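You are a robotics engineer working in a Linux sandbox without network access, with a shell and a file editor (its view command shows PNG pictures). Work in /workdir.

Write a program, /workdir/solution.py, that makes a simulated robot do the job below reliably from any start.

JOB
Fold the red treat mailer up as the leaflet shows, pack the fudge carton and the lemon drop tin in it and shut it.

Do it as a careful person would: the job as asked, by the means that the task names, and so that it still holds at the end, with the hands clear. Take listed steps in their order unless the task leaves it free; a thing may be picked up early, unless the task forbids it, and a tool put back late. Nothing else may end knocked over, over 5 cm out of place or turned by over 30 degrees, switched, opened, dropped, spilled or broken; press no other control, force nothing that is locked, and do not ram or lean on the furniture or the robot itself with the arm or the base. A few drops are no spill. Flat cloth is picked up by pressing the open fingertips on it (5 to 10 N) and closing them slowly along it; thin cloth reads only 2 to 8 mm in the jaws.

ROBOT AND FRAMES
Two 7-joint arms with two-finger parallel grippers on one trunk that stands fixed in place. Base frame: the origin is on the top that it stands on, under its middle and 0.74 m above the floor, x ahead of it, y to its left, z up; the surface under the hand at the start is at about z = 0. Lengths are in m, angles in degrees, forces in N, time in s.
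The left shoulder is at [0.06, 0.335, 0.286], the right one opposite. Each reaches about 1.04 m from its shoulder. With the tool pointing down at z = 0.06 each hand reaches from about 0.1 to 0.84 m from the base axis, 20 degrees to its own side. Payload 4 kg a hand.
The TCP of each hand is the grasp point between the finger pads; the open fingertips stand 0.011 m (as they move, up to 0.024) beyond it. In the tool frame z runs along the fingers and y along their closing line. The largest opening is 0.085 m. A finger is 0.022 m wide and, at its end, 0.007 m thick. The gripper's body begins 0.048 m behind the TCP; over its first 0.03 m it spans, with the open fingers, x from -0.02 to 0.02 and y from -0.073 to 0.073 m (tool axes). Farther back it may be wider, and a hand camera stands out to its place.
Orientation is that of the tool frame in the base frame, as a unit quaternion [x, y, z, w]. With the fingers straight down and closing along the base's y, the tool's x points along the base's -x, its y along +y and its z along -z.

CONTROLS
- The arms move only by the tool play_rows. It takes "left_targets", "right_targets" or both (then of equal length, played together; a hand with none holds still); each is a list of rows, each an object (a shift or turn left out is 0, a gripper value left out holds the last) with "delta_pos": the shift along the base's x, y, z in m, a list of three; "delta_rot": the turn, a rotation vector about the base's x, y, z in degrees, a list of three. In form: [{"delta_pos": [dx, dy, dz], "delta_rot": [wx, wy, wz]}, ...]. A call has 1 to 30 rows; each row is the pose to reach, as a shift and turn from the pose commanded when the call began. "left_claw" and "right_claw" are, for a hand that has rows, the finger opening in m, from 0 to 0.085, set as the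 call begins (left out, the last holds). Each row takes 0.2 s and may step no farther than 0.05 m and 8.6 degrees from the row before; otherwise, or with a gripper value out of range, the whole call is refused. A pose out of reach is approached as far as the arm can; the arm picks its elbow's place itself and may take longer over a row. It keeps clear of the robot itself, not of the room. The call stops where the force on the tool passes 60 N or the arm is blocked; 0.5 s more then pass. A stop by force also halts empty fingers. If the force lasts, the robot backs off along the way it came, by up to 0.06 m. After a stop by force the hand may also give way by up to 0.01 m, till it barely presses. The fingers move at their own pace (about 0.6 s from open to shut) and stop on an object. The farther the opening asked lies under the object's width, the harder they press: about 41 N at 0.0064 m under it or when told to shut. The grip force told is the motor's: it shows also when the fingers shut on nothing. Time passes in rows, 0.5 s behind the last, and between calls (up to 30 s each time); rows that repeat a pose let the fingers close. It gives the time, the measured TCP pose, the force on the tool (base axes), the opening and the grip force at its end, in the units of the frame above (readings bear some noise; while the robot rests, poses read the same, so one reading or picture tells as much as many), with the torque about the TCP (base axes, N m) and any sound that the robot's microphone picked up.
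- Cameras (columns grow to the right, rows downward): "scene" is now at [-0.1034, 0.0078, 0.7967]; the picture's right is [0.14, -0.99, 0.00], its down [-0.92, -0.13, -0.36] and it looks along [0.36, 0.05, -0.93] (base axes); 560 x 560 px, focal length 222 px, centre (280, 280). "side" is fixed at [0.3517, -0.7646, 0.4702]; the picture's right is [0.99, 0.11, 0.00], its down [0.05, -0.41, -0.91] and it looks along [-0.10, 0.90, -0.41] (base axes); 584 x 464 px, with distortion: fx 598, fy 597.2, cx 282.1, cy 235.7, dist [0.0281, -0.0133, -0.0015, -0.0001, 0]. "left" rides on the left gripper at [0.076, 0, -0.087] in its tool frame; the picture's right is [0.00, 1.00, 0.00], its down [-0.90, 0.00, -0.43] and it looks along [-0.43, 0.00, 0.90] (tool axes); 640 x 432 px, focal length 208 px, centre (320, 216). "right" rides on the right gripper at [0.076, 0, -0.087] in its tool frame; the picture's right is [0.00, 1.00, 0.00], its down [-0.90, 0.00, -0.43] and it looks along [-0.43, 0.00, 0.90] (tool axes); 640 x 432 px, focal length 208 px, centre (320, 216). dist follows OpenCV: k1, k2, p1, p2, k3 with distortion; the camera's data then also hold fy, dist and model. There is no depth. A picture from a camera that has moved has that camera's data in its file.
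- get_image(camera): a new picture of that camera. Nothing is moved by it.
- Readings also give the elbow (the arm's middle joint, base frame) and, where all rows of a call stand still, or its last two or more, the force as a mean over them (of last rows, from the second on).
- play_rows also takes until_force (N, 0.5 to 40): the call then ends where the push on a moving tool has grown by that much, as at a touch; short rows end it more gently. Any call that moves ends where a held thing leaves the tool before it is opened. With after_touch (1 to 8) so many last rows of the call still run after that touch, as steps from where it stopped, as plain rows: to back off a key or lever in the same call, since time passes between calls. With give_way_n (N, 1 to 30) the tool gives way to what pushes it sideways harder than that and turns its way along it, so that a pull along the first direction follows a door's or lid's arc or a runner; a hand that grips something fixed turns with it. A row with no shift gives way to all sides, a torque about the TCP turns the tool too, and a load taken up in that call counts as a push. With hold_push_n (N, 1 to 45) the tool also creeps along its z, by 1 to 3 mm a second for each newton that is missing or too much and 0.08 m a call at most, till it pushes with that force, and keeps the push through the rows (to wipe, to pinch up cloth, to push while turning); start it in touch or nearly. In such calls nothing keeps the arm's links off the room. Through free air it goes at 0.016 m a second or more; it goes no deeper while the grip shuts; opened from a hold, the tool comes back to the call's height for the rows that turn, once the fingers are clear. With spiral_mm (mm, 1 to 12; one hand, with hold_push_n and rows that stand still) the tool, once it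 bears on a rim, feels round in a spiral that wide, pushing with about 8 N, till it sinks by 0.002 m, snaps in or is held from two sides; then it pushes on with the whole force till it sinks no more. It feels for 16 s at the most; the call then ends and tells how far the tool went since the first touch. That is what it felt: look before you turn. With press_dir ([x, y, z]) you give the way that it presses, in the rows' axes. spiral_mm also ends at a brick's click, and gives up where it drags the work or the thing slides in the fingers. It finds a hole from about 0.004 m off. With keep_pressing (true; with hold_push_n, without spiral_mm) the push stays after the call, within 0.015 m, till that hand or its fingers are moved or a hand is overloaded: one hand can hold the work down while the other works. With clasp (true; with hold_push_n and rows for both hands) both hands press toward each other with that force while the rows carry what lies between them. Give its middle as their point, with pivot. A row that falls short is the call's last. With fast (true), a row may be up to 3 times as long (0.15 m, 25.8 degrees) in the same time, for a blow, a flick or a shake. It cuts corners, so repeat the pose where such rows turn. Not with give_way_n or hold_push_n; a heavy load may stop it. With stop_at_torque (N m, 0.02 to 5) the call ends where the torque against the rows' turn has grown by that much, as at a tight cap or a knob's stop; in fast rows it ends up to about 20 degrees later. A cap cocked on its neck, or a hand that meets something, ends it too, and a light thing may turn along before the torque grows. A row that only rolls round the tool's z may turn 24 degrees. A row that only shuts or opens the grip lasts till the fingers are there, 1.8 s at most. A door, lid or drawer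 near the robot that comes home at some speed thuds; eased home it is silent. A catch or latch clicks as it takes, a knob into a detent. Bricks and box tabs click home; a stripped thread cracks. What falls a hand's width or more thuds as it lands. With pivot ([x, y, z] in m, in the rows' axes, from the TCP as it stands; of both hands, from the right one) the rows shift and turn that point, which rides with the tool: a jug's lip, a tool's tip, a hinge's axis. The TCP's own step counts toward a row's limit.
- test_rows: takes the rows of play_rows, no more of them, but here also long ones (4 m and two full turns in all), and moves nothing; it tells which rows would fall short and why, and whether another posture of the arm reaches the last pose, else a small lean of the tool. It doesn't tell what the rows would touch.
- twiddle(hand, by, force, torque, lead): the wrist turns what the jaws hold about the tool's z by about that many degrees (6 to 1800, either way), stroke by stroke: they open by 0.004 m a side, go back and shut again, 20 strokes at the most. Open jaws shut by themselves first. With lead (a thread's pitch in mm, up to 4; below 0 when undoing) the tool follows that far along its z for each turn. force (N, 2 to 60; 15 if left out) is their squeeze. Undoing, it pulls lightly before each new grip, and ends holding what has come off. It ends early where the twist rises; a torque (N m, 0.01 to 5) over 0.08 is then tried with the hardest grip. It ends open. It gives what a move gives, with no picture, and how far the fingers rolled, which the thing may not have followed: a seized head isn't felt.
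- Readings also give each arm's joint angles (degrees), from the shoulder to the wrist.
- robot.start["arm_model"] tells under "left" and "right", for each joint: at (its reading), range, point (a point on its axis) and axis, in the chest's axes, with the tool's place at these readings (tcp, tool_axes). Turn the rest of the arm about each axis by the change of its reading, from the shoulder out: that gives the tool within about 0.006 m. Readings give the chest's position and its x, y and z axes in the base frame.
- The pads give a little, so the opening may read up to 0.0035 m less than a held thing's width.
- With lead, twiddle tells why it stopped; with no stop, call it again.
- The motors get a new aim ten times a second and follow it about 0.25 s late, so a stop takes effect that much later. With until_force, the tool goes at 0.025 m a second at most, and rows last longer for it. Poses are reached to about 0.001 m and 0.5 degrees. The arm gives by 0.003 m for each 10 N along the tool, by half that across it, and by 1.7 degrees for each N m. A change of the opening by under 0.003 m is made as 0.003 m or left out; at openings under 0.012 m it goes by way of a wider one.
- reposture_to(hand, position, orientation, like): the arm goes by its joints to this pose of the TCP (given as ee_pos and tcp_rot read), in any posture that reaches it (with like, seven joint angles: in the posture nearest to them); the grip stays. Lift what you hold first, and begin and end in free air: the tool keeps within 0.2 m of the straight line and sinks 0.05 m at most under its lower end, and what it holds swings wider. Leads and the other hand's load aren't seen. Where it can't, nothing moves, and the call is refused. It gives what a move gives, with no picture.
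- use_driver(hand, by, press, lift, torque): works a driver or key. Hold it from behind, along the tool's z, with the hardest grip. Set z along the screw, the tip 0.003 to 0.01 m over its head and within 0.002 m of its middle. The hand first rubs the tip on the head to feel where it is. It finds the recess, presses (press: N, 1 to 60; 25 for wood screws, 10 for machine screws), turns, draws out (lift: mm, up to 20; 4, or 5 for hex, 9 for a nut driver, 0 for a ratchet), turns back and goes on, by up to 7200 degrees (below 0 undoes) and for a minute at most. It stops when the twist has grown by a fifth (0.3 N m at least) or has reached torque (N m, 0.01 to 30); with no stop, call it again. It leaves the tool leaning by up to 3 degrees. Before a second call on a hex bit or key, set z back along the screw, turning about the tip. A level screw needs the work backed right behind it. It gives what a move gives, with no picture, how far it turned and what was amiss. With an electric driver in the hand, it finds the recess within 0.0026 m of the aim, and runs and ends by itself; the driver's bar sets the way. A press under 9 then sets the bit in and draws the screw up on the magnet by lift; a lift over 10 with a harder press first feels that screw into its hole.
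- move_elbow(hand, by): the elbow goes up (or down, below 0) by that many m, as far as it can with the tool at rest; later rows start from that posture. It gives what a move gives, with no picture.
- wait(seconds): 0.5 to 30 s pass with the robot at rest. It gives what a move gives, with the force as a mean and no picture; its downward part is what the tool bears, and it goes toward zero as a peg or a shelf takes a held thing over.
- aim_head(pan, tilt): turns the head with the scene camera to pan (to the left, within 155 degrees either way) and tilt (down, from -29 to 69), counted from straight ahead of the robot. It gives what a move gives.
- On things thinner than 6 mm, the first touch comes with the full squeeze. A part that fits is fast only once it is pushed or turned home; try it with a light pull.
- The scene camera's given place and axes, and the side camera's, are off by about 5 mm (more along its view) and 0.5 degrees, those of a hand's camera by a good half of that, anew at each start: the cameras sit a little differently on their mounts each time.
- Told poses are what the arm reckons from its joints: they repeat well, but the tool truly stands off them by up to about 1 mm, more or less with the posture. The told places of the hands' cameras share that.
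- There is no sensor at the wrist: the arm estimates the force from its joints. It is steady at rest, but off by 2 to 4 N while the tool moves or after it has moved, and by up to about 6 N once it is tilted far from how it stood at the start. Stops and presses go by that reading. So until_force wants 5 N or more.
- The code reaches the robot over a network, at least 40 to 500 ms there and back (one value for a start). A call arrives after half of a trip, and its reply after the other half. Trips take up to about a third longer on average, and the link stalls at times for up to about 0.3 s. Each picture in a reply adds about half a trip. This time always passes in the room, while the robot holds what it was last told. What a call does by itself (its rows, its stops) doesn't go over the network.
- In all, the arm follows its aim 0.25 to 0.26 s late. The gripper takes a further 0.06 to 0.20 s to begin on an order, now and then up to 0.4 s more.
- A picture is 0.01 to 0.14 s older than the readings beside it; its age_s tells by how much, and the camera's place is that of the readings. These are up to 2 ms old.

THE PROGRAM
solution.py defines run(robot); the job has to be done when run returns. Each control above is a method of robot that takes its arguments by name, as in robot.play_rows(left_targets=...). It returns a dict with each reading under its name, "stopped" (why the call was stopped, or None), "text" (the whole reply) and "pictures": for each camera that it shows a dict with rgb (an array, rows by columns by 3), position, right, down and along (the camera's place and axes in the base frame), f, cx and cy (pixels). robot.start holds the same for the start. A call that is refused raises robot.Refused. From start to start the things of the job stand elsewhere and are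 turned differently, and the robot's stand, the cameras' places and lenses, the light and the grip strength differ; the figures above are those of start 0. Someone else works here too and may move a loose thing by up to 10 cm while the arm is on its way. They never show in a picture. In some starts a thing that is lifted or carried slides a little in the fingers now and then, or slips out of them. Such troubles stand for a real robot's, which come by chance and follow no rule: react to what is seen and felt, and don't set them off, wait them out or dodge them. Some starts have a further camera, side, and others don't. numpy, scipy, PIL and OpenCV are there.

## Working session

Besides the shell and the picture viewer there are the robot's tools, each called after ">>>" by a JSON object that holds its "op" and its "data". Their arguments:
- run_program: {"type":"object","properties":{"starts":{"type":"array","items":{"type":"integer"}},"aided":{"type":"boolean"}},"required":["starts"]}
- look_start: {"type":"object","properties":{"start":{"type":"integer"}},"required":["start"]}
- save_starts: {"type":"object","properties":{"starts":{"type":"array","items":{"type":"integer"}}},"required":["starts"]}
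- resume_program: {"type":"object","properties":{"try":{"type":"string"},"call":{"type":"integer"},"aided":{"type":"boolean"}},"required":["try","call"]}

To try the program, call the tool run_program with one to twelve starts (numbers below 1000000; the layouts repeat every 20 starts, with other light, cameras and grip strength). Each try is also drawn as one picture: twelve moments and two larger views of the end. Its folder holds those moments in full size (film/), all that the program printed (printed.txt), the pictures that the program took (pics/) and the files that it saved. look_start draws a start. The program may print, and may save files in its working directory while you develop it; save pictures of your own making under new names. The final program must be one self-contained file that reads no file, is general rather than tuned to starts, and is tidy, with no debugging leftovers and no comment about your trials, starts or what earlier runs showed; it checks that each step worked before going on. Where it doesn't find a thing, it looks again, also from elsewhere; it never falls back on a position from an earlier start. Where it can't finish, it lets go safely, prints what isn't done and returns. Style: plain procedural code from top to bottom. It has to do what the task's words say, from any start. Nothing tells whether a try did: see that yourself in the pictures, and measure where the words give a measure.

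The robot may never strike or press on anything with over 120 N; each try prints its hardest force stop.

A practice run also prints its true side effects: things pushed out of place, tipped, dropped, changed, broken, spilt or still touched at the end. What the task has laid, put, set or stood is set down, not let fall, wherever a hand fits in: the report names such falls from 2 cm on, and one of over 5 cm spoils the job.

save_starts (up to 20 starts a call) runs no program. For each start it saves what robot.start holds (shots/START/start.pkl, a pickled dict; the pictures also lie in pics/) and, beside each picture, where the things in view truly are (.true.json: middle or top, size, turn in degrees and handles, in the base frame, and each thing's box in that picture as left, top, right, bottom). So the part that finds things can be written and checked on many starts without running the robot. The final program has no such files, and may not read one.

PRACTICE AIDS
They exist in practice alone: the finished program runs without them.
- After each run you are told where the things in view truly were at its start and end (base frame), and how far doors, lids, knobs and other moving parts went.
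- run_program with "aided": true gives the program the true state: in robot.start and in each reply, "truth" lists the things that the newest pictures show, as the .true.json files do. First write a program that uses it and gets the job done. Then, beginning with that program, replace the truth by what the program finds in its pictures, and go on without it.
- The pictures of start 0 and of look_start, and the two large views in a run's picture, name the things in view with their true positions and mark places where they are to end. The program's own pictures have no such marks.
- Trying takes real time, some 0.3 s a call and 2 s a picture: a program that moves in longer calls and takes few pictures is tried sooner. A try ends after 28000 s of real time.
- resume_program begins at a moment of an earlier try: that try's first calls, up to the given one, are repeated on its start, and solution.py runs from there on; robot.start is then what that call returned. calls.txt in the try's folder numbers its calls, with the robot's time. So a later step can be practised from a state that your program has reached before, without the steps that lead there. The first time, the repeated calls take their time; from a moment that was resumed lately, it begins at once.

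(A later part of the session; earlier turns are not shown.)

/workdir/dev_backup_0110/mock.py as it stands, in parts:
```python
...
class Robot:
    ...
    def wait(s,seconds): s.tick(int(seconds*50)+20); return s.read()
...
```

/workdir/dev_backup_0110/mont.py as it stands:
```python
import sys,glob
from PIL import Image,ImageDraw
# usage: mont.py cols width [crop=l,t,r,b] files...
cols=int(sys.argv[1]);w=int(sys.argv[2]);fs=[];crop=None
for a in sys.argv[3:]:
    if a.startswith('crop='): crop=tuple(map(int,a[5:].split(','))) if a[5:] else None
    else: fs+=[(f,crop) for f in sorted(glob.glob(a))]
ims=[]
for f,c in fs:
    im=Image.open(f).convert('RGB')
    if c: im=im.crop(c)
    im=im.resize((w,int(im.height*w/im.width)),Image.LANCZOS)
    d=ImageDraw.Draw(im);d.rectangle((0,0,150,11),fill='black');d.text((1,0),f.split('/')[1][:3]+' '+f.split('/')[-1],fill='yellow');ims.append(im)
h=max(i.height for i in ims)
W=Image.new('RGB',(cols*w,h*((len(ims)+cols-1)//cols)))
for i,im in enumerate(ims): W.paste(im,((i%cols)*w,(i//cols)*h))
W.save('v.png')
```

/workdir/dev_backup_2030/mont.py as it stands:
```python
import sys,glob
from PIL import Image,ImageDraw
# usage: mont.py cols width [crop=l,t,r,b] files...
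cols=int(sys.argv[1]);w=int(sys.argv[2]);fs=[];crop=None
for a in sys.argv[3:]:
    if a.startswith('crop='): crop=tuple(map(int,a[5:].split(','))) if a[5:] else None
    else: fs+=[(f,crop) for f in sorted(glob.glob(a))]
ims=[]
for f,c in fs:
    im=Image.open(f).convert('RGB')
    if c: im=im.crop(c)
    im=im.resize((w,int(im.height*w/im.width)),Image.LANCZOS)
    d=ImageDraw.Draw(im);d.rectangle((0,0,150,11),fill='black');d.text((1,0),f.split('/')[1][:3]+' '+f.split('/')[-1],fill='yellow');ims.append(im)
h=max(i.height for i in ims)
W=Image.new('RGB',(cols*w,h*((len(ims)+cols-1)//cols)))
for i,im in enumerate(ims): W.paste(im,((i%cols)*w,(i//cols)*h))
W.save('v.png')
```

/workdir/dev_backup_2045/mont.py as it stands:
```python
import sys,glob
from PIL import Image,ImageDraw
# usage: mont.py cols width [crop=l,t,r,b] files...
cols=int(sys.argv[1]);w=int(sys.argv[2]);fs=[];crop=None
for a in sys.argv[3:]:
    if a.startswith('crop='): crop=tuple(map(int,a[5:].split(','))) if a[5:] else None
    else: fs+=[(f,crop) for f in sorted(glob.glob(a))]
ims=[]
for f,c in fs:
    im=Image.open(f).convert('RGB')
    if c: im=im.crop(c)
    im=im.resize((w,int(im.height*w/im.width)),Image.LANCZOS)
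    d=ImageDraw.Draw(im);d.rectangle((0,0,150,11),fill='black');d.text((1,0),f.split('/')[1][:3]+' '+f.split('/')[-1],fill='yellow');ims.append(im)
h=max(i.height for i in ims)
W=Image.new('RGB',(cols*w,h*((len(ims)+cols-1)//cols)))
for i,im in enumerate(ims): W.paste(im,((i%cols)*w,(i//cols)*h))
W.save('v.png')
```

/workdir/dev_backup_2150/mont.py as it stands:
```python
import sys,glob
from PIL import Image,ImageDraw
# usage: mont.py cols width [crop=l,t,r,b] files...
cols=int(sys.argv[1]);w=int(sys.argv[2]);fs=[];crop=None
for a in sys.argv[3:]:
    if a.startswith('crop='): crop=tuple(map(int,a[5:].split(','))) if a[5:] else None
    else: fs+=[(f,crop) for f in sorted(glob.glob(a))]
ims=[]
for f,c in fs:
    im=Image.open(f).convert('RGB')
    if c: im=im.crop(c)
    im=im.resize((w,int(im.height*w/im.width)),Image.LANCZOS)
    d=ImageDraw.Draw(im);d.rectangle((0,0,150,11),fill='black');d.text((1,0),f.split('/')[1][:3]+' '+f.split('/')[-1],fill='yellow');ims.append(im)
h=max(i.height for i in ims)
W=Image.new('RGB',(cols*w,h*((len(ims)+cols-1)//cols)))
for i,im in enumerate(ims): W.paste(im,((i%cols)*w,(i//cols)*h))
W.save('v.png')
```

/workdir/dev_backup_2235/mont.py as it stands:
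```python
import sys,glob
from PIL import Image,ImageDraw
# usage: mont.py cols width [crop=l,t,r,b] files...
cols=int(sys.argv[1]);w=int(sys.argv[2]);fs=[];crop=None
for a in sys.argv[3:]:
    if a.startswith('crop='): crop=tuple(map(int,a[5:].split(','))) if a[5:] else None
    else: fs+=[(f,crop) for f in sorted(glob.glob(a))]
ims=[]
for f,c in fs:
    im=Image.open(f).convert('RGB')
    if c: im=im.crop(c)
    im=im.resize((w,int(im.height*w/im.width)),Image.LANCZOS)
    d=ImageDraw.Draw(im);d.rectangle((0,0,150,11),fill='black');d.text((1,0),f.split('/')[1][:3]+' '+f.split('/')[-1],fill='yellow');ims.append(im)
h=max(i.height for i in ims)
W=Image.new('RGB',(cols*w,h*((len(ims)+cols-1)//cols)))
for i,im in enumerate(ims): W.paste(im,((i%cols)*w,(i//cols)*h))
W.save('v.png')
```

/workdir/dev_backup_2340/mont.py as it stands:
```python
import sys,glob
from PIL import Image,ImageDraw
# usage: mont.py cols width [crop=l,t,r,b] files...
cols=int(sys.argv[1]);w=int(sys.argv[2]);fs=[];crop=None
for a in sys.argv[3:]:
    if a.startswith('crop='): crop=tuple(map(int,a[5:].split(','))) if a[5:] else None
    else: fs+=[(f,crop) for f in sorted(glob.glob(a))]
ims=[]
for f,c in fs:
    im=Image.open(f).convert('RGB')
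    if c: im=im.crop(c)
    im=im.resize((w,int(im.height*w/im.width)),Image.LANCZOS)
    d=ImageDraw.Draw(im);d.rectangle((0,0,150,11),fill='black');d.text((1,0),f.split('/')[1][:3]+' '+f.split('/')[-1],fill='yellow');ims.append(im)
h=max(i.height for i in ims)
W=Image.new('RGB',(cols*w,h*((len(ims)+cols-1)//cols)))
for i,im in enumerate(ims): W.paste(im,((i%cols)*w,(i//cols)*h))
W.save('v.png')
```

>>> {"op": "run_program", "data": {"starts": [115,116,117,119,118,102,114,107]}}

```text
start 115: the program ran to its end; ended at 686 s after 444 calls; force stops 0; side effects: none; picture: runs/077_start115/film.png
truly, at the start (base frame, m): red treat mailer middle [0.331, 0.129, 0.002], turned -166.0 degrees; fudge carton middle [0.215, -0.122, 0.009], turned 36.0 degrees; red treat mailer inside top [0.332, 0.125, 0.003], turned -166.0 degrees; lemon drop tin middle [0.554, -0.109, 0.009], turned -11.0 degrees; red treat mailer left front ear middle [0.421, 0.232, 0.002], turned to -0.0 degrees (shut 90.0, open 0.0); red treat mailer left inner wall middle [0.512, 0.173, 0.002], turned to -0.0 degrees (shut 90.0, open 0.0); red treat mailer left wall top middle [0.482, 0.166, 0.002], turned to -0.0 degrees (shut 90.0, open 0.0); red treat mailer left outer wall middle [0.45, 0.158, 0.002], turned to -0.0 degrees (shut 90.0, open 0.0); mailer leaflet middle [0.699, 0.176, 0.133], turned -90.0 degrees; red treat mailer front wall middle [0.312, 0.207, 0.002], turned to 0.0 degrees (shut 90.0, open 0.0); red treat mailer left back ear middle [0.459, 0.079, 0.002], turned to 0.0 degrees (shut 90.0, open 0.0); red treat mailer back wall middle [0.351, 0.05, 0.002], turned to -0.0 degrees (shut 90.0, open 0.0); red treat mailer tuck flap middle [0.387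, -0.099, 0.002], turned to -0.0 degrees (shut 90.0, open 0.0); red treat mailer left lid wing middle [0.47, -0.002, 0.002], turned to 0.0 degrees (shut 90.0, open 0.0); red treat mailer lid middle [0.369, -0.026, 0.002], turned to -0.0 degrees (shut 90.0, open 0.0); red treat mailer right front ear middle [0.203, 0.179, 0.002], turned to -0.0 degrees (shut 90.0, open 0.0)
truly, at the end (base frame, m): red treat mailer middle [0.397, -0.012, 0.002], turned 179.0 degrees; fudge carton middle [0.425, -0.031, 0.012], turned 0.0 degrees; red treat mailer inside top [0.397, -0.016, 0.003], turned 179.0 degrees; lemon drop tin middle [0.346, -0.015, 0.012], turned -29.0 degrees; red treat mailer right wall top middle [0.306, -0.011, 0.06], turned to 87.6 degrees (shut 90.0, open 0.0); red treat mailer back wall middle [0.396, -0.063, 0.031], turned to 91.2 degrees (shut 90.0, open 0.0); red treat mailer lid middle [0.397, -0.013, 0.057], turned to 91.5 degrees (shut 90.0, open 0.0); red treat mailer right back ear middle [0.306, -0.039, 0.029], turned to 89.4 degrees (shut 90.0, open 0.0); red treat mailer front wall middle [0.397, 0.04, 0.03], turned to 89.3 degrees (shut 90.0, open 0.0); red treat mailer right lid wing middle [0.314, -0.012, 0.036], turned to 88.9 degrees (shut 90.0, open 0.0); red treat mailer tuck flap middle [0.397, 0.037, 0.029], turned to 88.1 degrees (shut 90.0, open 0.0); red treat mailer right inner wall middle [0.31, -0.011, 0.032], turned to 91.7 degrees (shut 90.0, open 0.0); red treat mailer right outer wall middle [0.303, -0.011, 0.031], turned to 89.5 degrees (shut 90.0, open 0.0); red treat mailer left wall top middle [0.487, -0.013, 0.06], turned to 90.7 degrees (shut 90.0, open 0.0); red treat mailer left back ear middle [0.486, -0.042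, 0.029], turned to 89.4 degrees (shut 90.0, open 0.0); red treat mailer left lid wing middle [0.478, -0.014, 0.036], turned to 91.4 degrees (shut 90.0, open 0.0)
truly, parts that move: red treat mailer left front ear turns from 90 (shut) to 0 (open) degrees: -0 at the start, -27.3 to 160.6 on the way, 89.4 at the end; red treat mailer left inner wall turns from 90 (shut) to 0 (open) degrees: -0 at the start, -0 to 111.1 on the way, 88.6 at the end; red treat mailer left wall top turns from 90 (shut) to 0 (open) degrees: -0 at the start, -0 to 99 on the way, 90.7 at the end; red treat mailer left outer wall turns from 90 (shut) to 0 (open) degrees: -0 at the start, -0 to 90.5 on the way, 89.5 at the end; red treat mailer front wall turns from 90 (shut) to 0 (open) degrees: 0 at the start, 0 to 146.1 on the way, 89.3 at the end; red treat mailer left back ear turns from 90 (shut) to 0 (open) degrees: 0 at the start, -7 to 146.2 on the way, 89.4 at the end; red treat mailer back wall turns from 90 (shut) to 0 (open) degrees: -0 at the start, -0 to 139.5 on the way, 91.2 at the end; red treat mailer tuck flap turns from 90 (shut) to 0 (open) degrees: -0 at the start, -3.7 to 119.2 on the way, 88.1 at the end
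The mailer is folded, packed and shut.

start 116: the program ran to its end; ended at 610 s after 389 calls; force stops 0; side effects: none; picture: runs/077_start116/film.png
truly, at the start (base frame, m): red treat mailer middle [0.237, -0.101, 0.002], turned -118.0 degrees; fudge carton middle [0.433, -0.335, 0.009], turned 150.0 degrees; red treat mailer inside top [0.241, -0.103, 0.003], turned -118.0 degrees; lemon drop tin middle [0.207, -0.329, 0.009], turned 12.0 degrees; mailer leaflet middle [0.627, -0.094, 0.133], turned -93.0 degrees; red treat mailer left lid wing middle [0.427, -0.086, 0.002], turned to 0.0 degrees (shut 90.0, open 0.0); red treat mailer left back ear middle [0.36, -0.04, 0.002], turned to 0.0 degrees (shut 90.0, open 0.0); red treat mailer tuck flap middle [0.444, -0.212, 0.002], turned to -0.0 degrees (shut 90.0, open 0.0); red treat mailer lid middle [0.378, -0.177, 0.002], turned to -0.0 degrees (shut 90.0, open 0.0); red treat mailer left inner wall middle [0.326, 0.063, 0.002], turned to -0.0 degrees (shut 90.0, open 0.0); red treat mailer left wall top middle [0.311, 0.035, 0.002], turned to -0.0 degrees (shut 90.0, open 0.0); red treat mailer left outer wall middle [0.296, 0.007, 0.002], turned to -0.0 degrees (shut 90.0, open 0.0); red treat mailer back wall middle [0.308, -0.139, 0.002], turned to -0.0 degrees (shut 90.0, open 0.0); red treat mailer right lid wing middle [0.329, -0.268, 0.002], turned to 0.0 degrees (shut 90.0, open 0.0); red treat mailer left front ear middle [0.221, 0.036, 0.002], turned to -0.0 degrees (shut 90.0, open 0.0)
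truly, at the end (base frame, m): red treat mailer middle [0.394, -0.013, 0.002], turned 180.0 degrees; fudge carton middle [0.422, -0.032, 0.012], turned 180.0 degrees; red treat mailer inside top [0.394, -0.017, 0.003], turned 180.0 degrees; lemon drop tin middle [0.345, -0.016, 0.012], turned 9.0 degrees; red treat mailer right wall top middle [0.304, -0.013, 0.059], turned to 91.6 degrees (shut 90.0, open 0.0); red treat mailer back wall middle [0.394, -0.064, 0.031], turned to 91.2 degrees (shut 90.0, open 0.0); red treat mailer lid middle [0.394, -0.014, 0.057], turned to 91.5 degrees (shut 90.0, open 0.0); red treat mailer right back ear middle [0.304, -0.041, 0.029], turned to 89.4 degrees (shut 90.0, open 0.0); red treat mailer right lid wing middle [0.313, -0.014, 0.036], turned to 91.0 degrees (shut 90.0, open 0.0); red treat mailer front wall middle [0.394, 0.039, 0.03], turned to 89.2 degrees (shut 90.0, open 0.0); red treat mailer tuck flap middle [0.394, 0.036, 0.029], turned to 88.1 degrees (shut 90.0, open 0.0); red treat mailer right inner wall middle [0.308, -0.013, 0.031], turned to 87.7 degrees (shut 90.0, open 0.0); red treat mailer right front ear middle [0.304, 0.017, 0.029], turned to 89.4 degrees (shut 90.0, open 0.0); red treat mailer right outer wall middle [0.301, -0.013, 0.031], turned to 89.5 degrees (shut 90.0, open 0.0); red treat mailer left wall top middle [0.484, -0.014, 0.059], turned to 91.9 degrees (shut 90.0, open 0.0); red treat mailer left back ear middle [0.484, -0.042, 0.029], turned to 89.4 degrees (shut 90.0, open 0.0)
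truly, parts that move: red treat mailer left lid wing turns from 90 (shut) to 0 (open) degrees: 0 at the start, -0.2 to 159.7 on the way, 90.2 at the end; red treat mailer left back ear turns from 90 (shut) to 0 (open) degrees: 0 at the start, -7.1 to 146.3 on the way, 89.4 at the end; red treat mailer tuck flap turns from 90 (shut) to 0 (open) degrees: -0 at the start, -4.4 to 117.5 on the way, 88.1 at the end; red treat mailer lid turns from 90 (shut) to 0 (open) degrees: -0 at the start, -16.6 to 91.5 on the way, 91.5 at the end; red treat mailer left inner wall turns from 90 (shut) to 0 (open) degrees: -0 at the start, -0 to 110.5 on the way, 87.4 at the end; red treat mailer left wall top turns from 90 (shut) to 0 (open) degrees: -0 at the start, -0 to 99.1 on the way, 91.9 at the end; red treat mailer left outer wall turns from 90 (shut) to 0 (open) degrees: -0 at the start, -0 to 90.5 on the way, 89.5 at the end; red treat mailer back wall turns from 90 (shut) to 0 (open) degrees: -0 at the start, -0.1 to 139.6 on the way, 91.2 at the end
The mailer is folded, packed and shut.

start 117: the program ran to its end; ended at 601 s after 388 calls; force stops 0; side effects: none; picture: runs/077_start117/film.png
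truly, at the start (base frame, m): red treat mailer middle [0.271, 0.098, 0.002], turned -82.0 degrees; fudge carton middle [0.256, -0.17, 0.009], turned -50.0 degrees; red treat mailer inside top [0.275, 0.098, 0.003], turned -82.0 degrees; lemon drop tin middle [0.398, -0.135, 0.009], turned 88.0 degrees; red treat mailer left lid wing middle [0.414, 0.222, 0.002], turned to 0.0 degrees (shut 90.0, open 0.0); red treat mailer lid middle [0.428, 0.12, 0.002], turned to -0.0 degrees (shut 90.0, open 0.0); red treat mailer tuck flap middle [0.503, 0.131, 0.002], turned to -0.0 degrees (shut 90.0, open 0.0); red treat mailer back wall middle [0.35, 0.109, 0.002], turned to -0.0 degrees (shut 90.0, open 0.0); red treat mailer left back ear middle [0.333, 0.22, 0.002], turned to 0.0 degrees (shut 90.0, open 0.0); red treat mailer right lid wing middle [0.443, 0.018, 0.002], turned to 0.0 degrees (shut 90.0, open 0.0); mailer leaflet middle [0.692, 0.151, 0.133], turned -88.0 degrees; red treat mailer left outer wall middle [0.253, 0.219, 0.002], turned to -0.0 degrees (shut 90.0, open 0.0); red treat mailer right back ear middle [0.365, -0.002, 0.002], turned to 0.0 degrees (shut 90.0, open 0.0); red treat mailer left wall top middle [0.249, 0.251, 0.002], turned to -0.0 degrees (shut 90.0, open 0.0); red treat mailer left inner wall middle [0.244, 0.282, 0.002], turned to -0.0 degrees (shut 90.0, open 0.0); red treat mailer right outer wall middle [0.288, -0.024, 0.002], turned to -0.0 degrees (shut 90.0, open 0.0)
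truly, at the end (base frame, m): red treat mailer middle [0.395, -0.013, 0.002], turned -180.0 degrees; fudge carton middle [0.423, -0.028, 0.012], turned -1.0 degrees; red treat mailer inside top [0.395, -0.017, 0.003], turned -180.0 degrees; lemon drop tin middle [0.343, -0.01, 0.012], turned 60.0 degrees; red treat mailer right wall top middle [0.304, -0.014, 0.059], turned to 91.6 degrees (shut 90.0, open 0.0); red treat mailer back wall middle [0.395, -0.064, 0.031], turned to 91.2 degrees (shut 90.0, open 0.0); red treat mailer lid middle [0.395, -0.013, 0.057], turned to 91.5 degrees (shut 90.0, open 0.0); red treat mailer right back ear middle [0.305, -0.042, 0.029], turned to 89.4 degrees (shut 90.0, open 0.0); red treat mailer right lid wing middle [0.312, -0.015, 0.036], turned to 89.9 degrees (shut 90.0, open 0.0); red treat mailer front wall middle [0.394, 0.039, 0.03], turned to 89.3 degrees (shut 90.0, open 0.0); red treat mailer tuck flap middle [0.394, 0.036, 0.029], turned to 88.1 degrees (shut 90.0, open 0.0); red treat mailer right inner wall middle [0.308, -0.014, 0.031], turned to 87.6 degrees (shut 90.0, open 0.0); red treat mailer right front ear middle [0.304, 0.016, 0.029], turned to 89.4 degrees (shut 90.0, open 0.0); red treat mailer right outer wall middle [0.301, -0.014, 0.031], turned to 89.5 degrees (shut 90.0, open 0.0); red treat mailer left wall top middle [0.485, -0.012, 0.059], turned to 92.4 degrees (shut 90.0, open 0.0); red treat mailer left back ear middle [0.485, -0.041, 0.029], turned to 89.5 degrees (shut 90.0, open 0.0)
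truly, parts that move: red treat mailer left lid wing turns from 90 (shut) to 0 (open) degrees: 0 at the start, -0.2 to 158.5 on the way, 89.4 at the end; red treat mailer lid turns from 90 (shut) to 0 (open) degrees: -0 at the start, -20.3 to 91.5 on the way, 91.5 at the end; red treat mailer tuck flap turns from 90 (shut) to 0 (open) degrees: -0 at the start, -2.3 to 117.2 on the way, 88.1 at the end; red treat mailer back wall turns from 90 (shut) to 0 (open) degrees: -0 at the start, -0 to 139.4 on the way, 91.2 at the end; red treat mailer left back ear turns from 90 (shut) to 0 (open) degrees: 0 at the start, -6.8 to 146.7 on the way, 89.5 at the end; red treat mailer right lid wing turns from 90 (shut) to 0 (open) degrees: 0 at the start, -0.6 to 159.2 on the way, 89.9 at the end; red treat mailer left outer wall turns from 90 (shut) to 0 (open) degrees: -0 at the start, -0 to 90.5 on the way, 89.5 at the end; red treat mailer right back ear turns from 90 (shut) to 0 (open) degrees: 0 at the start, -6.8 to 143.9 on the way, 89.4 at the end
The mailer is folded, packed and shut.

start 119: the program ran to its end; ended at 528 s after 264 calls; force stops 0; side effects: none; picture: runs/077_start119/film.png
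truly, at the start (base frame, m): red treat mailer middle [0.181, 0.139, 0.002], turned -87.0 degrees; fudge carton middle [0.376, -0.255, 0.009], turned -32.0 degrees; red treat mailer inside top [0.185, 0.139, 0.003], turned -87.0 degrees; lemon drop tin middle [0.5, 0.014, 0.009], turned -55.0 degrees; red treat mailer tuck flap middle [0.415, 0.153, 0.002], turned to -0.0 degrees (shut 90.0, open 0.0); red treat mailer left lid wing middle [0.334, 0.251, 0.002], turned to 0.0 degrees (shut 90.0, open 0.0); red treat mailer lid middle [0.34, 0.148, 0.002], turned to -0.0 degrees (shut 90.0, open 0.0); red treat mailer right lid wing middle [0.346, 0.045, 0.002], turned to 0.0 degrees (shut 90.0, open 0.0); mailer leaflet middle [0.685, 0.237, 0.133], turned -93.0 degrees; red treat mailer back wall middle [0.261, 0.144, 0.002], turned to -0.0 degrees (shut 90.0, open 0.0); red treat mailer left back ear middle [0.253, 0.256, 0.002], turned to 0.0 degrees (shut 90.0, open 0.0); red treat mailer right back ear middle [0.266, 0.031, 0.002], turned to 0.0 degrees (shut 90.0, open 0.0); red treat mailer right inner wall middle [0.192, -0.047, 0.002], turned to -0.0 degrees (shut 90.0, open 0.0); red treat mailer right wall top middle [0.19, -0.016, 0.002], turned to -0.0 degrees (shut 90.0, open 0.0); red treat mailer right outer wall middle [0.188, 0.017, 0.002], turned to -0.0 degrees (shut 90.0, open 0.0); red treat mailer left outer wall middle [0.174, 0.261, 0.002], turned to -0.0 degrees (shut 90.0, open 0.0)
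truly, at the end (base frame, m): red treat mailer middle [0.416, -0.035, 0.002], turned 89.0 degrees; fudge carton middle [0.438, -0.32, 0.009], turned 0.0 degrees; red treat mailer inside top [0.412, -0.035, 0.003], turned 89.0 degrees; lemon drop tin middle [0.334, -0.32, 0.009], turned -90.0 degrees; red treat mailer tuck flap middle [0.378, -0.034, 0.181], turned to 30.7 degrees (shut 90.0, open 0.0); red treat mailer left lid wing middle [0.363, -0.137, 0.11], turned to 0.1 degrees (shut 90.0, open 0.0); red treat mailer right lid wing middle [0.366, 0.069, 0.11], turned to -0.3 degrees (shut 90.0, open 0.0); red treat mailer left inner wall middle [0.414, -0.144, 0.072], turned to 30.3 degrees (shut 90.0, open 0.0); red treat mailer lid middle [0.364, -0.034, 0.11], turned to 1.3 degrees (shut 90.0, open 0.0); red treat mailer right wall top middle [0.417, 0.055, 0.06], turned to 89.8 degrees (shut 90.0, open 0.0); red treat mailer left wall top middle [0.414, -0.165, 0.049], turned to 55.9 degrees (shut 90.0, open 0.0); red treat mailer right front ear middle [0.447, 0.055, 0.03], turned to 89.4 degrees (shut 90.0, open 0.0); red treat mailer right inner wall middle [0.417, 0.051, 0.031], turned to 89.5 degrees (shut 90.0, open 0.0); red treat mailer right outer wall middle [0.417, 0.059, 0.031], turned to 89.5 degrees (shut 90.0, open 0.0); red treat mailer left back ear middle [0.385, -0.126, 0.029], turned to 85.6 degrees (shut 90.0, open 0.0); red treat mailer right back ear middle [0.388, 0.056, 0.029], turned to 89.4 degrees (shut 90.0, open 0.0)
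truly, parts that move: red treat mailer tuck flap turns from 90 (shut) to 0 (open) degrees: -0 at the start, -0.5 to 108.6 on the way, 30.7 at the end; red treat mailer left lid wing turns from 90 (shut) to 0 (open) degrees: 0 at the start, -0.1 to 1.7 on the way, 0.1 at the end; red treat mailer lid turns from 90 (shut) to 0 (open) degrees: -0 at the start, -0 to 7.1 on the way, 1.3 at the end; red treat mailer right lid wing turns from 90 (shut) to 0 (open) degrees: 0 at the start, -0.3 to 0.5 on the way, -0.3 at the end; red treat mailer back wall turns from 90 (shut) to 0 (open) degrees: -0 at the start, -0 to 140.4 on the way, 89.5 at the end; red treat mailer left back ear turns from 90 (shut) to 0 (open) degrees: 0 at the start, -8.7 to 146.1 on the way, 85.6 at the end; red treat mailer right back ear turns from 90 (shut) to 0 (open) degrees: 0 at the start, -8.7 to 147.9 on the way, 89.4 at the end; red treat mailer right inner wall turns from 90 (shut) to 0 (open) degrees: -0 at the start, -0 to 110.3 on the way, 89.5 at the end
Stopped because the side wall does not come into the fingers. Not done: folding the mailer up, packing the carton and the tin, shutting the lid.

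start 118: the program ran to its end; ended at 639 s after 428 calls; force stops 0; side effects: none; picture: runs/077_start118/film.png
truly, at the start (base frame, m): red treat mailer middle [0.546, 0.046, 0.002], turned 155.0 degrees; fudge carton middle [0.248, -0.135, 0.009], turned -148.0 degrees; red treat mailer inside top [0.545, 0.042, 0.003], turned 155.0 degrees; lemon drop tin middle [0.225, 0.217, 0.009], turned 30.0 degrees; mailer leaflet middle [0.48, -0.33, 0.133], turned 180.0 degrees; red treat mailer tuck flap middle [0.448, -0.167, 0.002], turned to -0.0 degrees (shut 90.0, open 0.0); red treat mailer right front ear middle [0.477, 0.165, 0.002], turned to -0.0 degrees (shut 90.0, open 0.0); red treat mailer lid middle [0.48, -0.099, 0.002], turned to -0.0 degrees (shut 90.0, open 0.0); red treat mailer right inner wall middle [0.377, 0.124, 0.002], turned to -0.0 degrees (shut 90.0, open 0.0); red treat mailer right wall top middle [0.406, 0.111, 0.002], turned to -0.0 degrees (shut 90.0, open 0.0); red treat mailer right outer wall middle [0.435, 0.097, 0.002], turned to -0.0 degrees (shut 90.0, open 0.0); red treat mailer right lid wing middle [0.386, -0.056, 0.002], turned to 0.0 degrees (shut 90.0, open 0.0); red treat mailer left lid wing middle [0.573, -0.143, 0.002], turned to 0.0 degrees (shut 90.0, open 0.0); red treat mailer back wall middle [0.513, -0.028, 0.002], turned to -0.0 degrees (shut 90.0, open 0.0); red treat mailer right back ear middle [0.411, 0.021, 0.002], turned to 0.0 degrees (shut 90.0, open 0.0); red treat mailer front wall middle [0.58, 0.119, 0.002], turned to 0.0 degrees (shut 90.0, open 0.0)
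truly, at the end (base frame, m): red treat mailer middle [0.425, 0.074, 0.002], turned 0.0 degrees; fudge carton middle [0.452, 0.086, 0.012], turned -179.0 degrees; red treat mailer inside top [0.425, 0.078, 0.003], turned 0.0 degrees; lemon drop tin middle [0.373, 0.072, 0.012], turned 88.0 degrees; red treat mailer left wall top middle [0.335, 0.074, 0.059], turned to 92.6 degrees (shut 90.0, open 0.0); red treat mailer left back ear middle [0.335, 0.102, 0.029], turned to 89.5 degrees (shut 90.0, open 0.0); red treat mailer left lid wing middle [0.344, 0.075, 0.036], turned to 91.5 degrees (shut 90.0, open 0.0); red treat mailer lid middle [0.425, 0.075, 0.057], turned to 91.5 degrees (shut 90.0, open 0.0); red treat mailer left inner wall middle [0.339, 0.074, 0.031], turned to 86.7 degrees (shut 90.0, open 0.0); red treat mailer left outer wall middle [0.332, 0.074, 0.031], turned to 89.5 degrees (shut 90.0, open 0.0); red treat mailer back wall middle [0.425, 0.125, 0.031], turned to 91.2 degrees (shut 90.0, open 0.0); red treat mailer left front ear middle [0.335, 0.045, 0.029], turned to 89.4 degrees (shut 90.0, open 0.0); red treat mailer tuck flap middle [0.425, 0.025, 0.029], turned to 88.1 degrees (shut 90.0, open 0.0); red treat mailer front wall middle [0.425, 0.022, 0.03], turned to 89.3 degrees (shut 90.0, open 0.0); red treat mailer right wall top middle [0.515, 0.074, 0.059], turned to 91.6 degrees (shut 90.0, open 0.0); mailer leaflet middle [0.48, -0.33, 0.133], turned 180.0 degrees
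truly, parts that move: red treat mailer tuck flap turns from 90 (shut) to 0 (open) degrees: -0 at the start, -0.7 to 116.4 on the way, 88.1 at the end; red treat mailer right front ear turns from 90 (shut) to 0 (open) degrees: -0 at the start, -25.2 to 161.3 on the way, 89.4 at the end; red treat mailer lid turns from 90 (shut) to 0 (open) degrees: -0 at the start, -18.6 to 91.5 on the way, 91.5 at the end; red treat mailer right inner wall turns from 90 (shut) to 0 (open) degrees: -0 at the start, -0 to 110 on the way, 87.7 at the end; red treat mailer right wall top turns from 90 (shut) to 0 (open) degrees: -0 at the start, -0.9 to 98.9 on the way, 91.6 at the end; red treat mailer right outer wall turns from 90 (shut) to 0 (open) degrees: -0 at the start, -0.2 to 90.5 on the way, 89.5 at the end; red treat mailer right lid wing turns from 90 (shut) to 0 (open) degrees: 0 at the start, -0.2 to 154.8 on the way, 88.9 at the end; red treat mailer left lid wing turns from 90 (shut) to 0 (open) degrees: 0 at the start, -0.3 to 162.6 on the way, 91.5 at the end
The mailer is folded, packed and shut.

start 102: the program ran to its end; ended at 645 s after 393 calls; force stops 0; side effects: none; picture: runs/077_start102/film.png
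truly, at the start (base frame, m): red treat mailer middle [0.272, -0.136, 0.002], turned 63.0 degrees; fudge carton middle [0.098, 0.208, 0.009], turned 16.0 degrees; red treat mailer inside top [0.269, -0.134, 0.003], turned 63.0 degrees; lemon drop tin middle [0.201, 0.141, 0.009], turned -149.0 degrees; red treat mailer right inner wall middle [0.358, 0.029, 0.002], turned to -0.0 degrees (shut 90.0, open 0.0); red treat mailer right wall top middle [0.344, 0.001, 0.002], turned to -0.0 degrees (shut 90.0, open 0.0); red treat mailer right outer wall middle [0.329, -0.027, 0.002], turned to -0.0 degrees (shut 90.0, open 0.0); red treat mailer front wall middle [0.344, -0.173, 0.002], turned to 0.0 degrees (shut 90.0, open 0.0); red treat mailer right front ear middle [0.394, -0.073, 0.002], turned to -0.0 degrees (shut 90.0, open 0.0); red treat mailer right back ear middle [0.254, 0.0, 0.002], turned to 0.0 degrees (shut 90.0, open 0.0); red treat mailer left front ear middle [0.291, -0.272, 0.002], turned to -0.0 degrees (shut 90.0, open 0.0); red treat mailer right lid wing middle [0.178, 0.029, 0.002], turned to 0.0 degrees (shut 90.0, open 0.0); red treat mailer left outer wall middle [0.216, -0.245, 0.002], turned to -0.0 degrees (shut 90.0, open 0.0); red treat mailer left wall top middle [0.201, -0.273, 0.002], turned to -0.0 degrees (shut 90.0, open 0.0); red treat mailer left inner wall middle [0.186, -0.301, 0.002], turned to -0.0 degrees (shut 90.0, open 0.0); red treat mailer back wall middle [0.201, -0.099, 0.002], turned to -0.0 degrees (shut 90.0, open 0.0)
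truly, at the end (base frame, m): red treat mailer middle [0.396, 0.014, 0.002], turned 0.0 degrees; fudge carton middle [0.425, 0.03, 0.012], turned 0.0 degrees; red treat mailer inside top [0.396, 0.018, 0.003], turned 0.0 degrees; lemon drop tin middle [0.344, 0.012, 0.012], turned -97.0 degrees; red treat mailer left wall top middle [0.306, 0.014, 0.059], turned to 92.6 degrees (shut 90.0, open 0.0); red treat mailer back wall middle [0.396, 0.065, 0.031], turned to 91.2 degrees (shut 90.0, open 0.0); red treat mailer lid middle [0.396, 0.015, 0.057], turned to 91.5 degrees (shut 90.0, open 0.0); red treat mailer left back ear middle [0.306, 0.043, 0.029], turned to 89.5 degrees (shut 90.0, open 0.0); red treat mailer left lid wing middle [0.315, 0.015, 0.036], turned to 93.0 degrees (shut 90.0, open 0.0); red treat mailer front wall middle [0.396, -0.037, 0.03], turned to 89.3 degrees (shut 90.0, open 0.0); red treat mailer tuck flap middle [0.396, -0.034, 0.029], turned to 88.1 degrees (shut 90.0, open 0.0); red treat mailer left inner wall middle [0.309, 0.014, 0.031], turned to 86.7 degrees (shut 90.0, open 0.0); red treat mailer left front ear middle [0.306, -0.015, 0.029], turned to 89.4 degrees (shut 90.0, open 0.0); red treat mailer left outer wall middle [0.302, 0.014, 0.031], turned to 89.5 degrees (shut 90.0, open 0.0); red treat mailer right wall top middle [0.486, 0.015, 0.059], turned to 91.6 degrees (shut 90.0, open 0.0); red treat mailer right back ear middle [0.486, 0.043, 0.029], turned to 89.4 degrees (shut 90.0, open 0.0)
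truly, parts that move: red treat mailer right inner wall turns from 90 (shut) to 0 (open) degrees: -0 at the start, -0 to 109.1 on the way, 87.6 at the end; red treat mailer right wall top turns from 90 (shut) to 0 (open) degrees: -0 at the start, -0.8 to 99 on the way, 91.6 at the end; red treat mailer right outer wall turns from 90 (shut) to 0 (open) degrees: -0 at the start, -0.2 to 90.5 on the way, 89.5 at the end; red treat mailer front wall turns from 90 (shut) to 0 (open) degrees: 0 at the start, 0 to 146.6 on the way, 89.3 at the end; red treat mailer right front ear turns from 90 (shut) to 0 (open) degrees: -0 at the start, -27.9 to 160.8 on the way, 89.4 at the end; red treat mailer right back ear turns from 90 (shut) to 0 (open) degrees: 0 at the start, -7.9 to 146.5 on the way, 89.4 at the end; red treat mailer left front ear turns from 90 (shut) to 0 (open) degrees: -0 at the start, -27.9 to 159.9 on the way, 89.4 at the end; red treat mailer right lid wing turns from 90 (shut) to 0 (open) degrees: 0 at the start, -0.6 to 165.1 on the way, 93.4 at the end
The mailer is folded, packed and shut.

start 114: the program ran to its end; ended at 657 s after 377 calls; force stops 0; side effects: none; picture: runs/077_start114/film.png
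truly, at the start (base frame, m): red treat mailer middle [0.362, -0.13, 0.002], turned 122.0 degrees; fudge carton middle [0.378, -0.386, 0.009], turned -95.0 degrees; red treat mailer inside top [0.359, -0.132, 0.003], turned 122.0 degrees; lemon drop tin middle [0.223, -0.417, 0.009], turned 44.0 degrees; mailer leaflet middle [0.639, -0.118, 0.133], turned -92.0 degrees; red treat mailer front wall middle [0.43, -0.087, 0.002], turned to 0.0 degrees (shut 90.0, open 0.0); red treat mailer left front ear middle [0.489, -0.183, 0.002], turned to -0.0 degrees (shut 90.0, open 0.0); red treat mailer right front ear middle [0.369, 0.007, 0.002], turned to -0.0 degrees (shut 90.0, open 0.0); red treat mailer left outer wall middle [0.428, -0.234, 0.002], turned to -0.0 degrees (shut 90.0, open 0.0); red treat mailer left wall top middle [0.445, -0.261, 0.002], turned to -0.0 degrees (shut 90.0, open 0.0); red treat mailer left inner wall middle [0.462, -0.288, 0.002], turned to -0.0 degrees (shut 90.0, open 0.0); red treat mailer right outer wall middle [0.297, -0.027, 0.002], turned to -0.0 degrees (shut 90.0, open 0.0); red treat mailer right wall top middle [0.279, 0.001, 0.002], turned to -0.0 degrees (shut 90.0, open 0.0); red treat mailer back wall middle [0.294, -0.173, 0.002], turned to -0.0 degrees (shut 90.0, open 0.0); red treat mailer left back ear middle [0.355, -0.267, 0.002], turned to 0.0 degrees (shut 90.0, open 0.0); red treat mailer right inner wall middle [0.262, 0.027, 0.002], turned to -0.0 degrees (shut 90.0, open 0.0)
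truly, at the end (base frame, m): red treat mailer middle [0.395, -0.011, 0.002], turned -180.0 degrees; fudge carton middle [0.425, -0.024, 0.012], turned 180.0 degrees; red treat mailer inside top [0.395, -0.015, 0.003], turned -180.0 degrees; lemon drop tin middle [0.343, -0.007, 0.012], turned 71.0 degrees; red treat mailer right wall top middle [0.305, -0.012, 0.059], turned to 91.9 degrees (shut 90.0, open 0.0); red treat mailer back wall middle [0.395, -0.062, 0.031], turned to 91.2 degrees (shut 90.0, open 0.0); red treat mailer lid middle [0.395, -0.012, 0.057], turned to 91.5 degrees (shut 90.0, open 0.0); red treat mailer right back ear middle [0.305, -0.04, 0.029], turned to 89.4 degrees (shut 90.0, open 0.0); red treat mailer front wall middle [0.395, 0.04, 0.03], turned to 89.3 degrees (shut 90.0, open 0.0); red treat mailer right lid wing middle [0.313, -0.013, 0.036], turned to 89.1 degrees (shut 90.0, open 0.0); red treat mailer tuck flap middle [0.395, 0.037, 0.029], turned to 88.0 degrees (shut 90.0, open 0.0); red treat mailer right front ear middle [0.305, 0.017, 0.029], turned to 89.4 degrees (shut 90.0, open 0.0); red treat mailer right inner wall middle [0.309, -0.012, 0.031], turned to 87.4 degrees (shut 90.0, open 0.0); red treat mailer right outer wall middle [0.302, -0.012, 0.031], turned to 89.5 degrees (shut 90.0, open 0.0); red treat mailer left wall top middle [0.485, -0.011, 0.059], turned to 92.1 degrees (shut 90.0, open 0.0); red treat mailer left back ear middle [0.485, -0.039, 0.029], turned to 89.4 degrees (shut 90.0, open 0.0)
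truly, parts that move: red treat mailer front wall turns from 90 (shut) to 0 (open) degrees: 0 at the start, 0 to 146.2 on the way, 89.3 at the end; red treat mailer left front ear turns from 90 (shut) to 0 (open) degrees: -0 at the start, -27.5 to 161.3 on the way, 89.4 at the end; red treat mailer right front ear turns from 90 (shut) to 0 (open) degrees: -0 at the start, -27.5 to 161.4 on the way, 89.4 at the end; red treat mailer left outer wall turns from 90 (shut) to 0 (open) degrees: -0 at the start, -0 to 90.5 on the way, 89.5 at the end; red treat mailer left wall top turns from 90 (shut) to 0 (open) degrees: -0 at the start, -0 to 99.1 on the way, 92.1 at the end; red treat mailer left inner wall turns from 90 (shut) to 0 (open) degrees: -0 at the start, -0 to 110.8 on the way, 87.2 at the end; red treat mailer right outer wall turns from 90 (shut) to 0 (open) degrees: -0 at the start, -0.3 to 90.5 on the way, 89.5 at the end; red treat mailer right wall top turns from 90 (shut) to 0 (open) degrees: -0 at the start, -0.8 to 98.9 on the way, 91.9 at the end
The mailer is folded, packed and shut.

start 107: the program ran to its end; ended at 606 s after 387 calls; force stops 0; side effects: none; picture: runs/077_start107/film.png
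truly, at the start (base frame, m): red treat mailer middle [0.375, 0.115, 0.002], turned 40.0 degrees; fudge carton middle [0.456, -0.075, 0.009], turned 88.0 degrees; red treat mailer inside top [0.372, 0.118, 0.003], turned 40.0 degrees; lemon drop tin middle [0.208, -0.129, 0.009], turned -114.0 degrees; mailer leaflet middle [0.669, 0.186, 0.133], turned -95.0 degrees; red treat mailer right inner wall middle [0.517, 0.236, 0.002], turned to -0.0 degrees (shut 90.0, open 0.0); red treat mailer left front ear middle [0.34, -0.018, 0.002], turned to -0.0 degrees (shut 90.0, open 0.0); red treat mailer right wall top middle [0.493, 0.215, 0.002], turned to -0.0 degrees (shut 90.0, open 0.0); red treat mailer right back ear middle [0.41, 0.248, 0.002], turned to 0.0 degrees (shut 90.0, open 0.0); red treat mailer right outer wall middle [0.468, 0.194, 0.002], turned to -0.0 degrees (shut 90.0, open 0.0); red treat mailer front wall middle [0.427, 0.054, 0.002], turned to 0.0 degrees (shut 90.0, open 0.0); red treat mailer right lid wing middle [0.35, 0.304, 0.002], turned to 0.0 degrees (shut 90.0, open 0.0); red treat mailer left outer wall middle [0.281, 0.036, 0.002], turned to -0.0 degrees (shut 90.0, open 0.0); red treat mailer right front ear middle [0.512, 0.128, 0.002], turned to -0.0 degrees (shut 90.0, open 0.0); red treat mailer left wall top middle [0.257, 0.015, 0.002], turned to -0.0 degrees (shut 90.0, open 0.0); red treat mailer left inner wall middle [0.233, -0.005, 0.002], turned to -0.0 degrees (shut 90.0, open 0.0)
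truly, at the end (base frame, m): red treat mailer middle [0.396, -0.012, 0.002], turned -179.0 degrees; fudge carton middle [0.424, -0.025, 0.012], turned 0.0 degrees; red treat mailer inside top [0.396, -0.016, 0.003], turned -179.0 degrees; lemon drop tin middle [0.345, -0.011, 0.012], turned -168.0 degrees; red treat mailer right wall top middle [0.306, -0.013, 0.059], turned to 91.6 degrees (shut 90.0, open 0.0); red treat mailer back wall middle [0.397, -0.062, 0.031], turned to 91.2 degrees (shut 90.0, open 0.0); red treat mailer lid middle [0.396, -0.012, 0.057], turned to 91.5 degrees (shut 90.0, open 0.0); red treat mailer right back ear middle [0.306, -0.041, 0.029], turned to 89.4 degrees (shut 90.0, open 0.0); red treat mailer right lid wing middle [0.315, -0.014, 0.036], turned to 91.9 degrees (shut 90.0, open 0.0); red treat mailer front wall middle [0.395, 0.04, 0.03], turned to 89.3 degrees (shut 90.0, open 0.0); red treat mailer tuck flap middle [0.395, 0.037, 0.029], turned to 88.1 degrees (shut 90.0, open 0.0); red treat mailer right front ear middle [0.305, 0.017, 0.029], turned to 89.4 degrees (shut 90.0, open 0.0); red treat mailer right inner wall middle [0.309, -0.013, 0.031], turned to 87.7 degrees (shut 90.0, open 0.0); red treat mailer right outer wall middle [0.302, -0.013, 0.031], turned to 89.5 degrees (shut 90.0, open 0.0); red treat mailer left wall top middle [0.486, -0.01, 0.059], turned to 91.9 degrees (shut 90.0, open 0.0); red treat mailer left back ear middle [0.486, -0.039, 0.029], turned to 89.4 degrees (shut 90.0, open 0.0)
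truly, parts that move: red treat mailer right inner wall turns from 90 (shut) to 0 (open) degrees: -0 at the start, -0 to 108.7 on the way, 87.7 at the end; red treat mailer left front ear turns from 90 (shut) to 0 (open) degrees: -0 at the start, -27.9 to 161.7 on the way, 89.4 at the end; red treat mailer right wall top turns from 90 (shut) to 0 (open) degrees: -0 at the start, -0.8 to 99.2 on the way, 91.6 at the end; red treat mailer right back ear turns from 90 (shut) to 0 (open) degrees: 0 at the start, -10.3 to 146.4 on the way, 89.4 at the end; red treat mailer right outer wall turns from 90 (shut) to 0 (open) degrees: -0 at the start, -0.3 to 90.5 on the way, 89.5 at the end; red treat mailer front wall turns from 90 (shut) to 0 (open) degrees: 0 at the start, 0 to 146.6 on the way, 89.3 at the end; red treat mailer right lid wing turns from 90 (shut) to 0 (open) degrees: 0 at the start, -0.8 to 163 on the way, 91.9 at the end; red treat mailer left outer wall turns from 90 (shut) to 0 (open) degrees: -0 at the start, -0 to 90.5 on the way, 89.5 at the end
The mailer is folded, packed and shut.
```

```bash
cd /workdir; tail -32 runs/077_start119/calls.txt | tr '\n' ';'; ls runs/077_start119/film; ls runs/077_start119/pics | grep png | tail -8; python3 dev/mont.py 3 520 'runs/077_start119/film/*1[01]*.png' 'runs/077_start119/film/*end*.png'
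```

```text
233 463.5 s get_image;234 466.0 s play_rows;235 468.1 s play_rows;236 469.8 s play_rows;237 471.4 s play_rows;238 473.1 s play_rows;239 474.8 s play_rows;240 476.5 s play_rows;241 478.2 s play_rows;242 480.0 s play_rows;243 481.6 s play_rows;244 483.4 s play_rows;245 485.1 s play_rows;246 486.3 s play_rows;247 488.1 s play_rows;248 494.4 s play_rows;249 495.9 s play_rows;250 497.5 s play_rows;251 499.1 s play_rows;252 500.8 s play_rows;253 502.3 s play_rows;254 503.4 s play_rows;255 504.8 s play_rows;256 506.6 s play_rows;257 507.7 s play_rows;258 508.9 s play_rows;259 515.3 s play_rows;260 516.8 s play_rows;261 519.8 s play_rows;262 523.6 s play_rows;263 525.4 s play_rows;264 527.9 s play_rows;00_0s.png
01_34s.png
02_73s.png
03_106s.png
04_157s.png
05_219s.png
06_300s.png
07_360s.png
08_382s.png
09_414s.png
10_462s.png
11_528s.png
247_left.png
248_right.png
255_scene.png
256_left.png
257_right.png
258_scene.png
259_left.png
260_right.png
```

View /workdir/runs/077_start119/film.png

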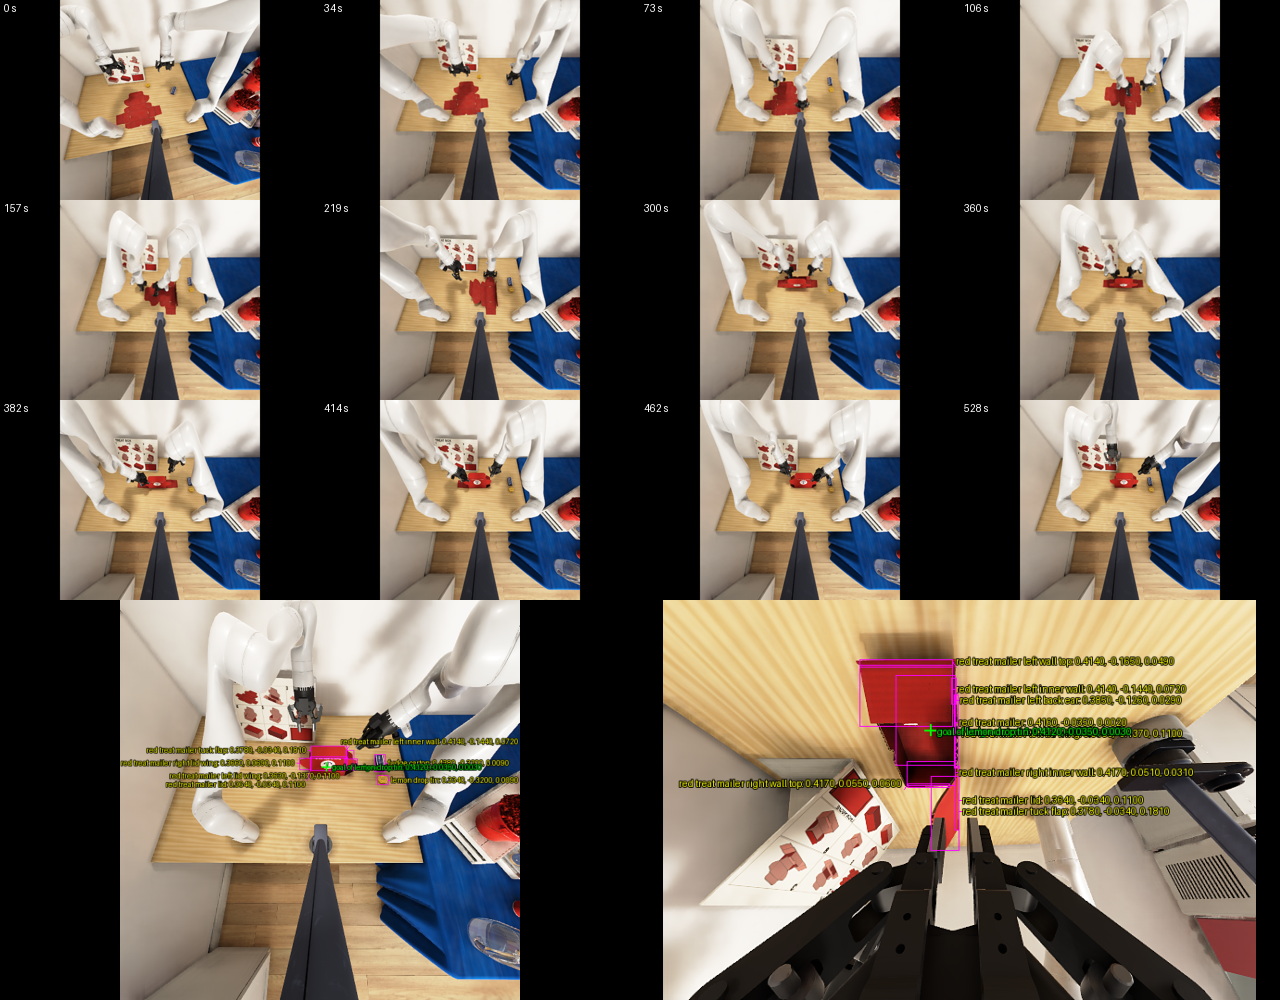

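```bash
cd /workdir && cat > solution.py <<'E'
def run(robot):
    for r in (robot.start, robot.wait(seconds=0.5), robot.wait(seconds=1)):
        print(r["time_s"], r["stopped"], *[(h, r[h+"_gripper_width"], r[h+"_grasp_force"], r[h+"_ee_pos"], r[h+"_force"]) for h in ("left","right")])
    print(robot.start["text"][:300])
E
```

```text
(no output)
```

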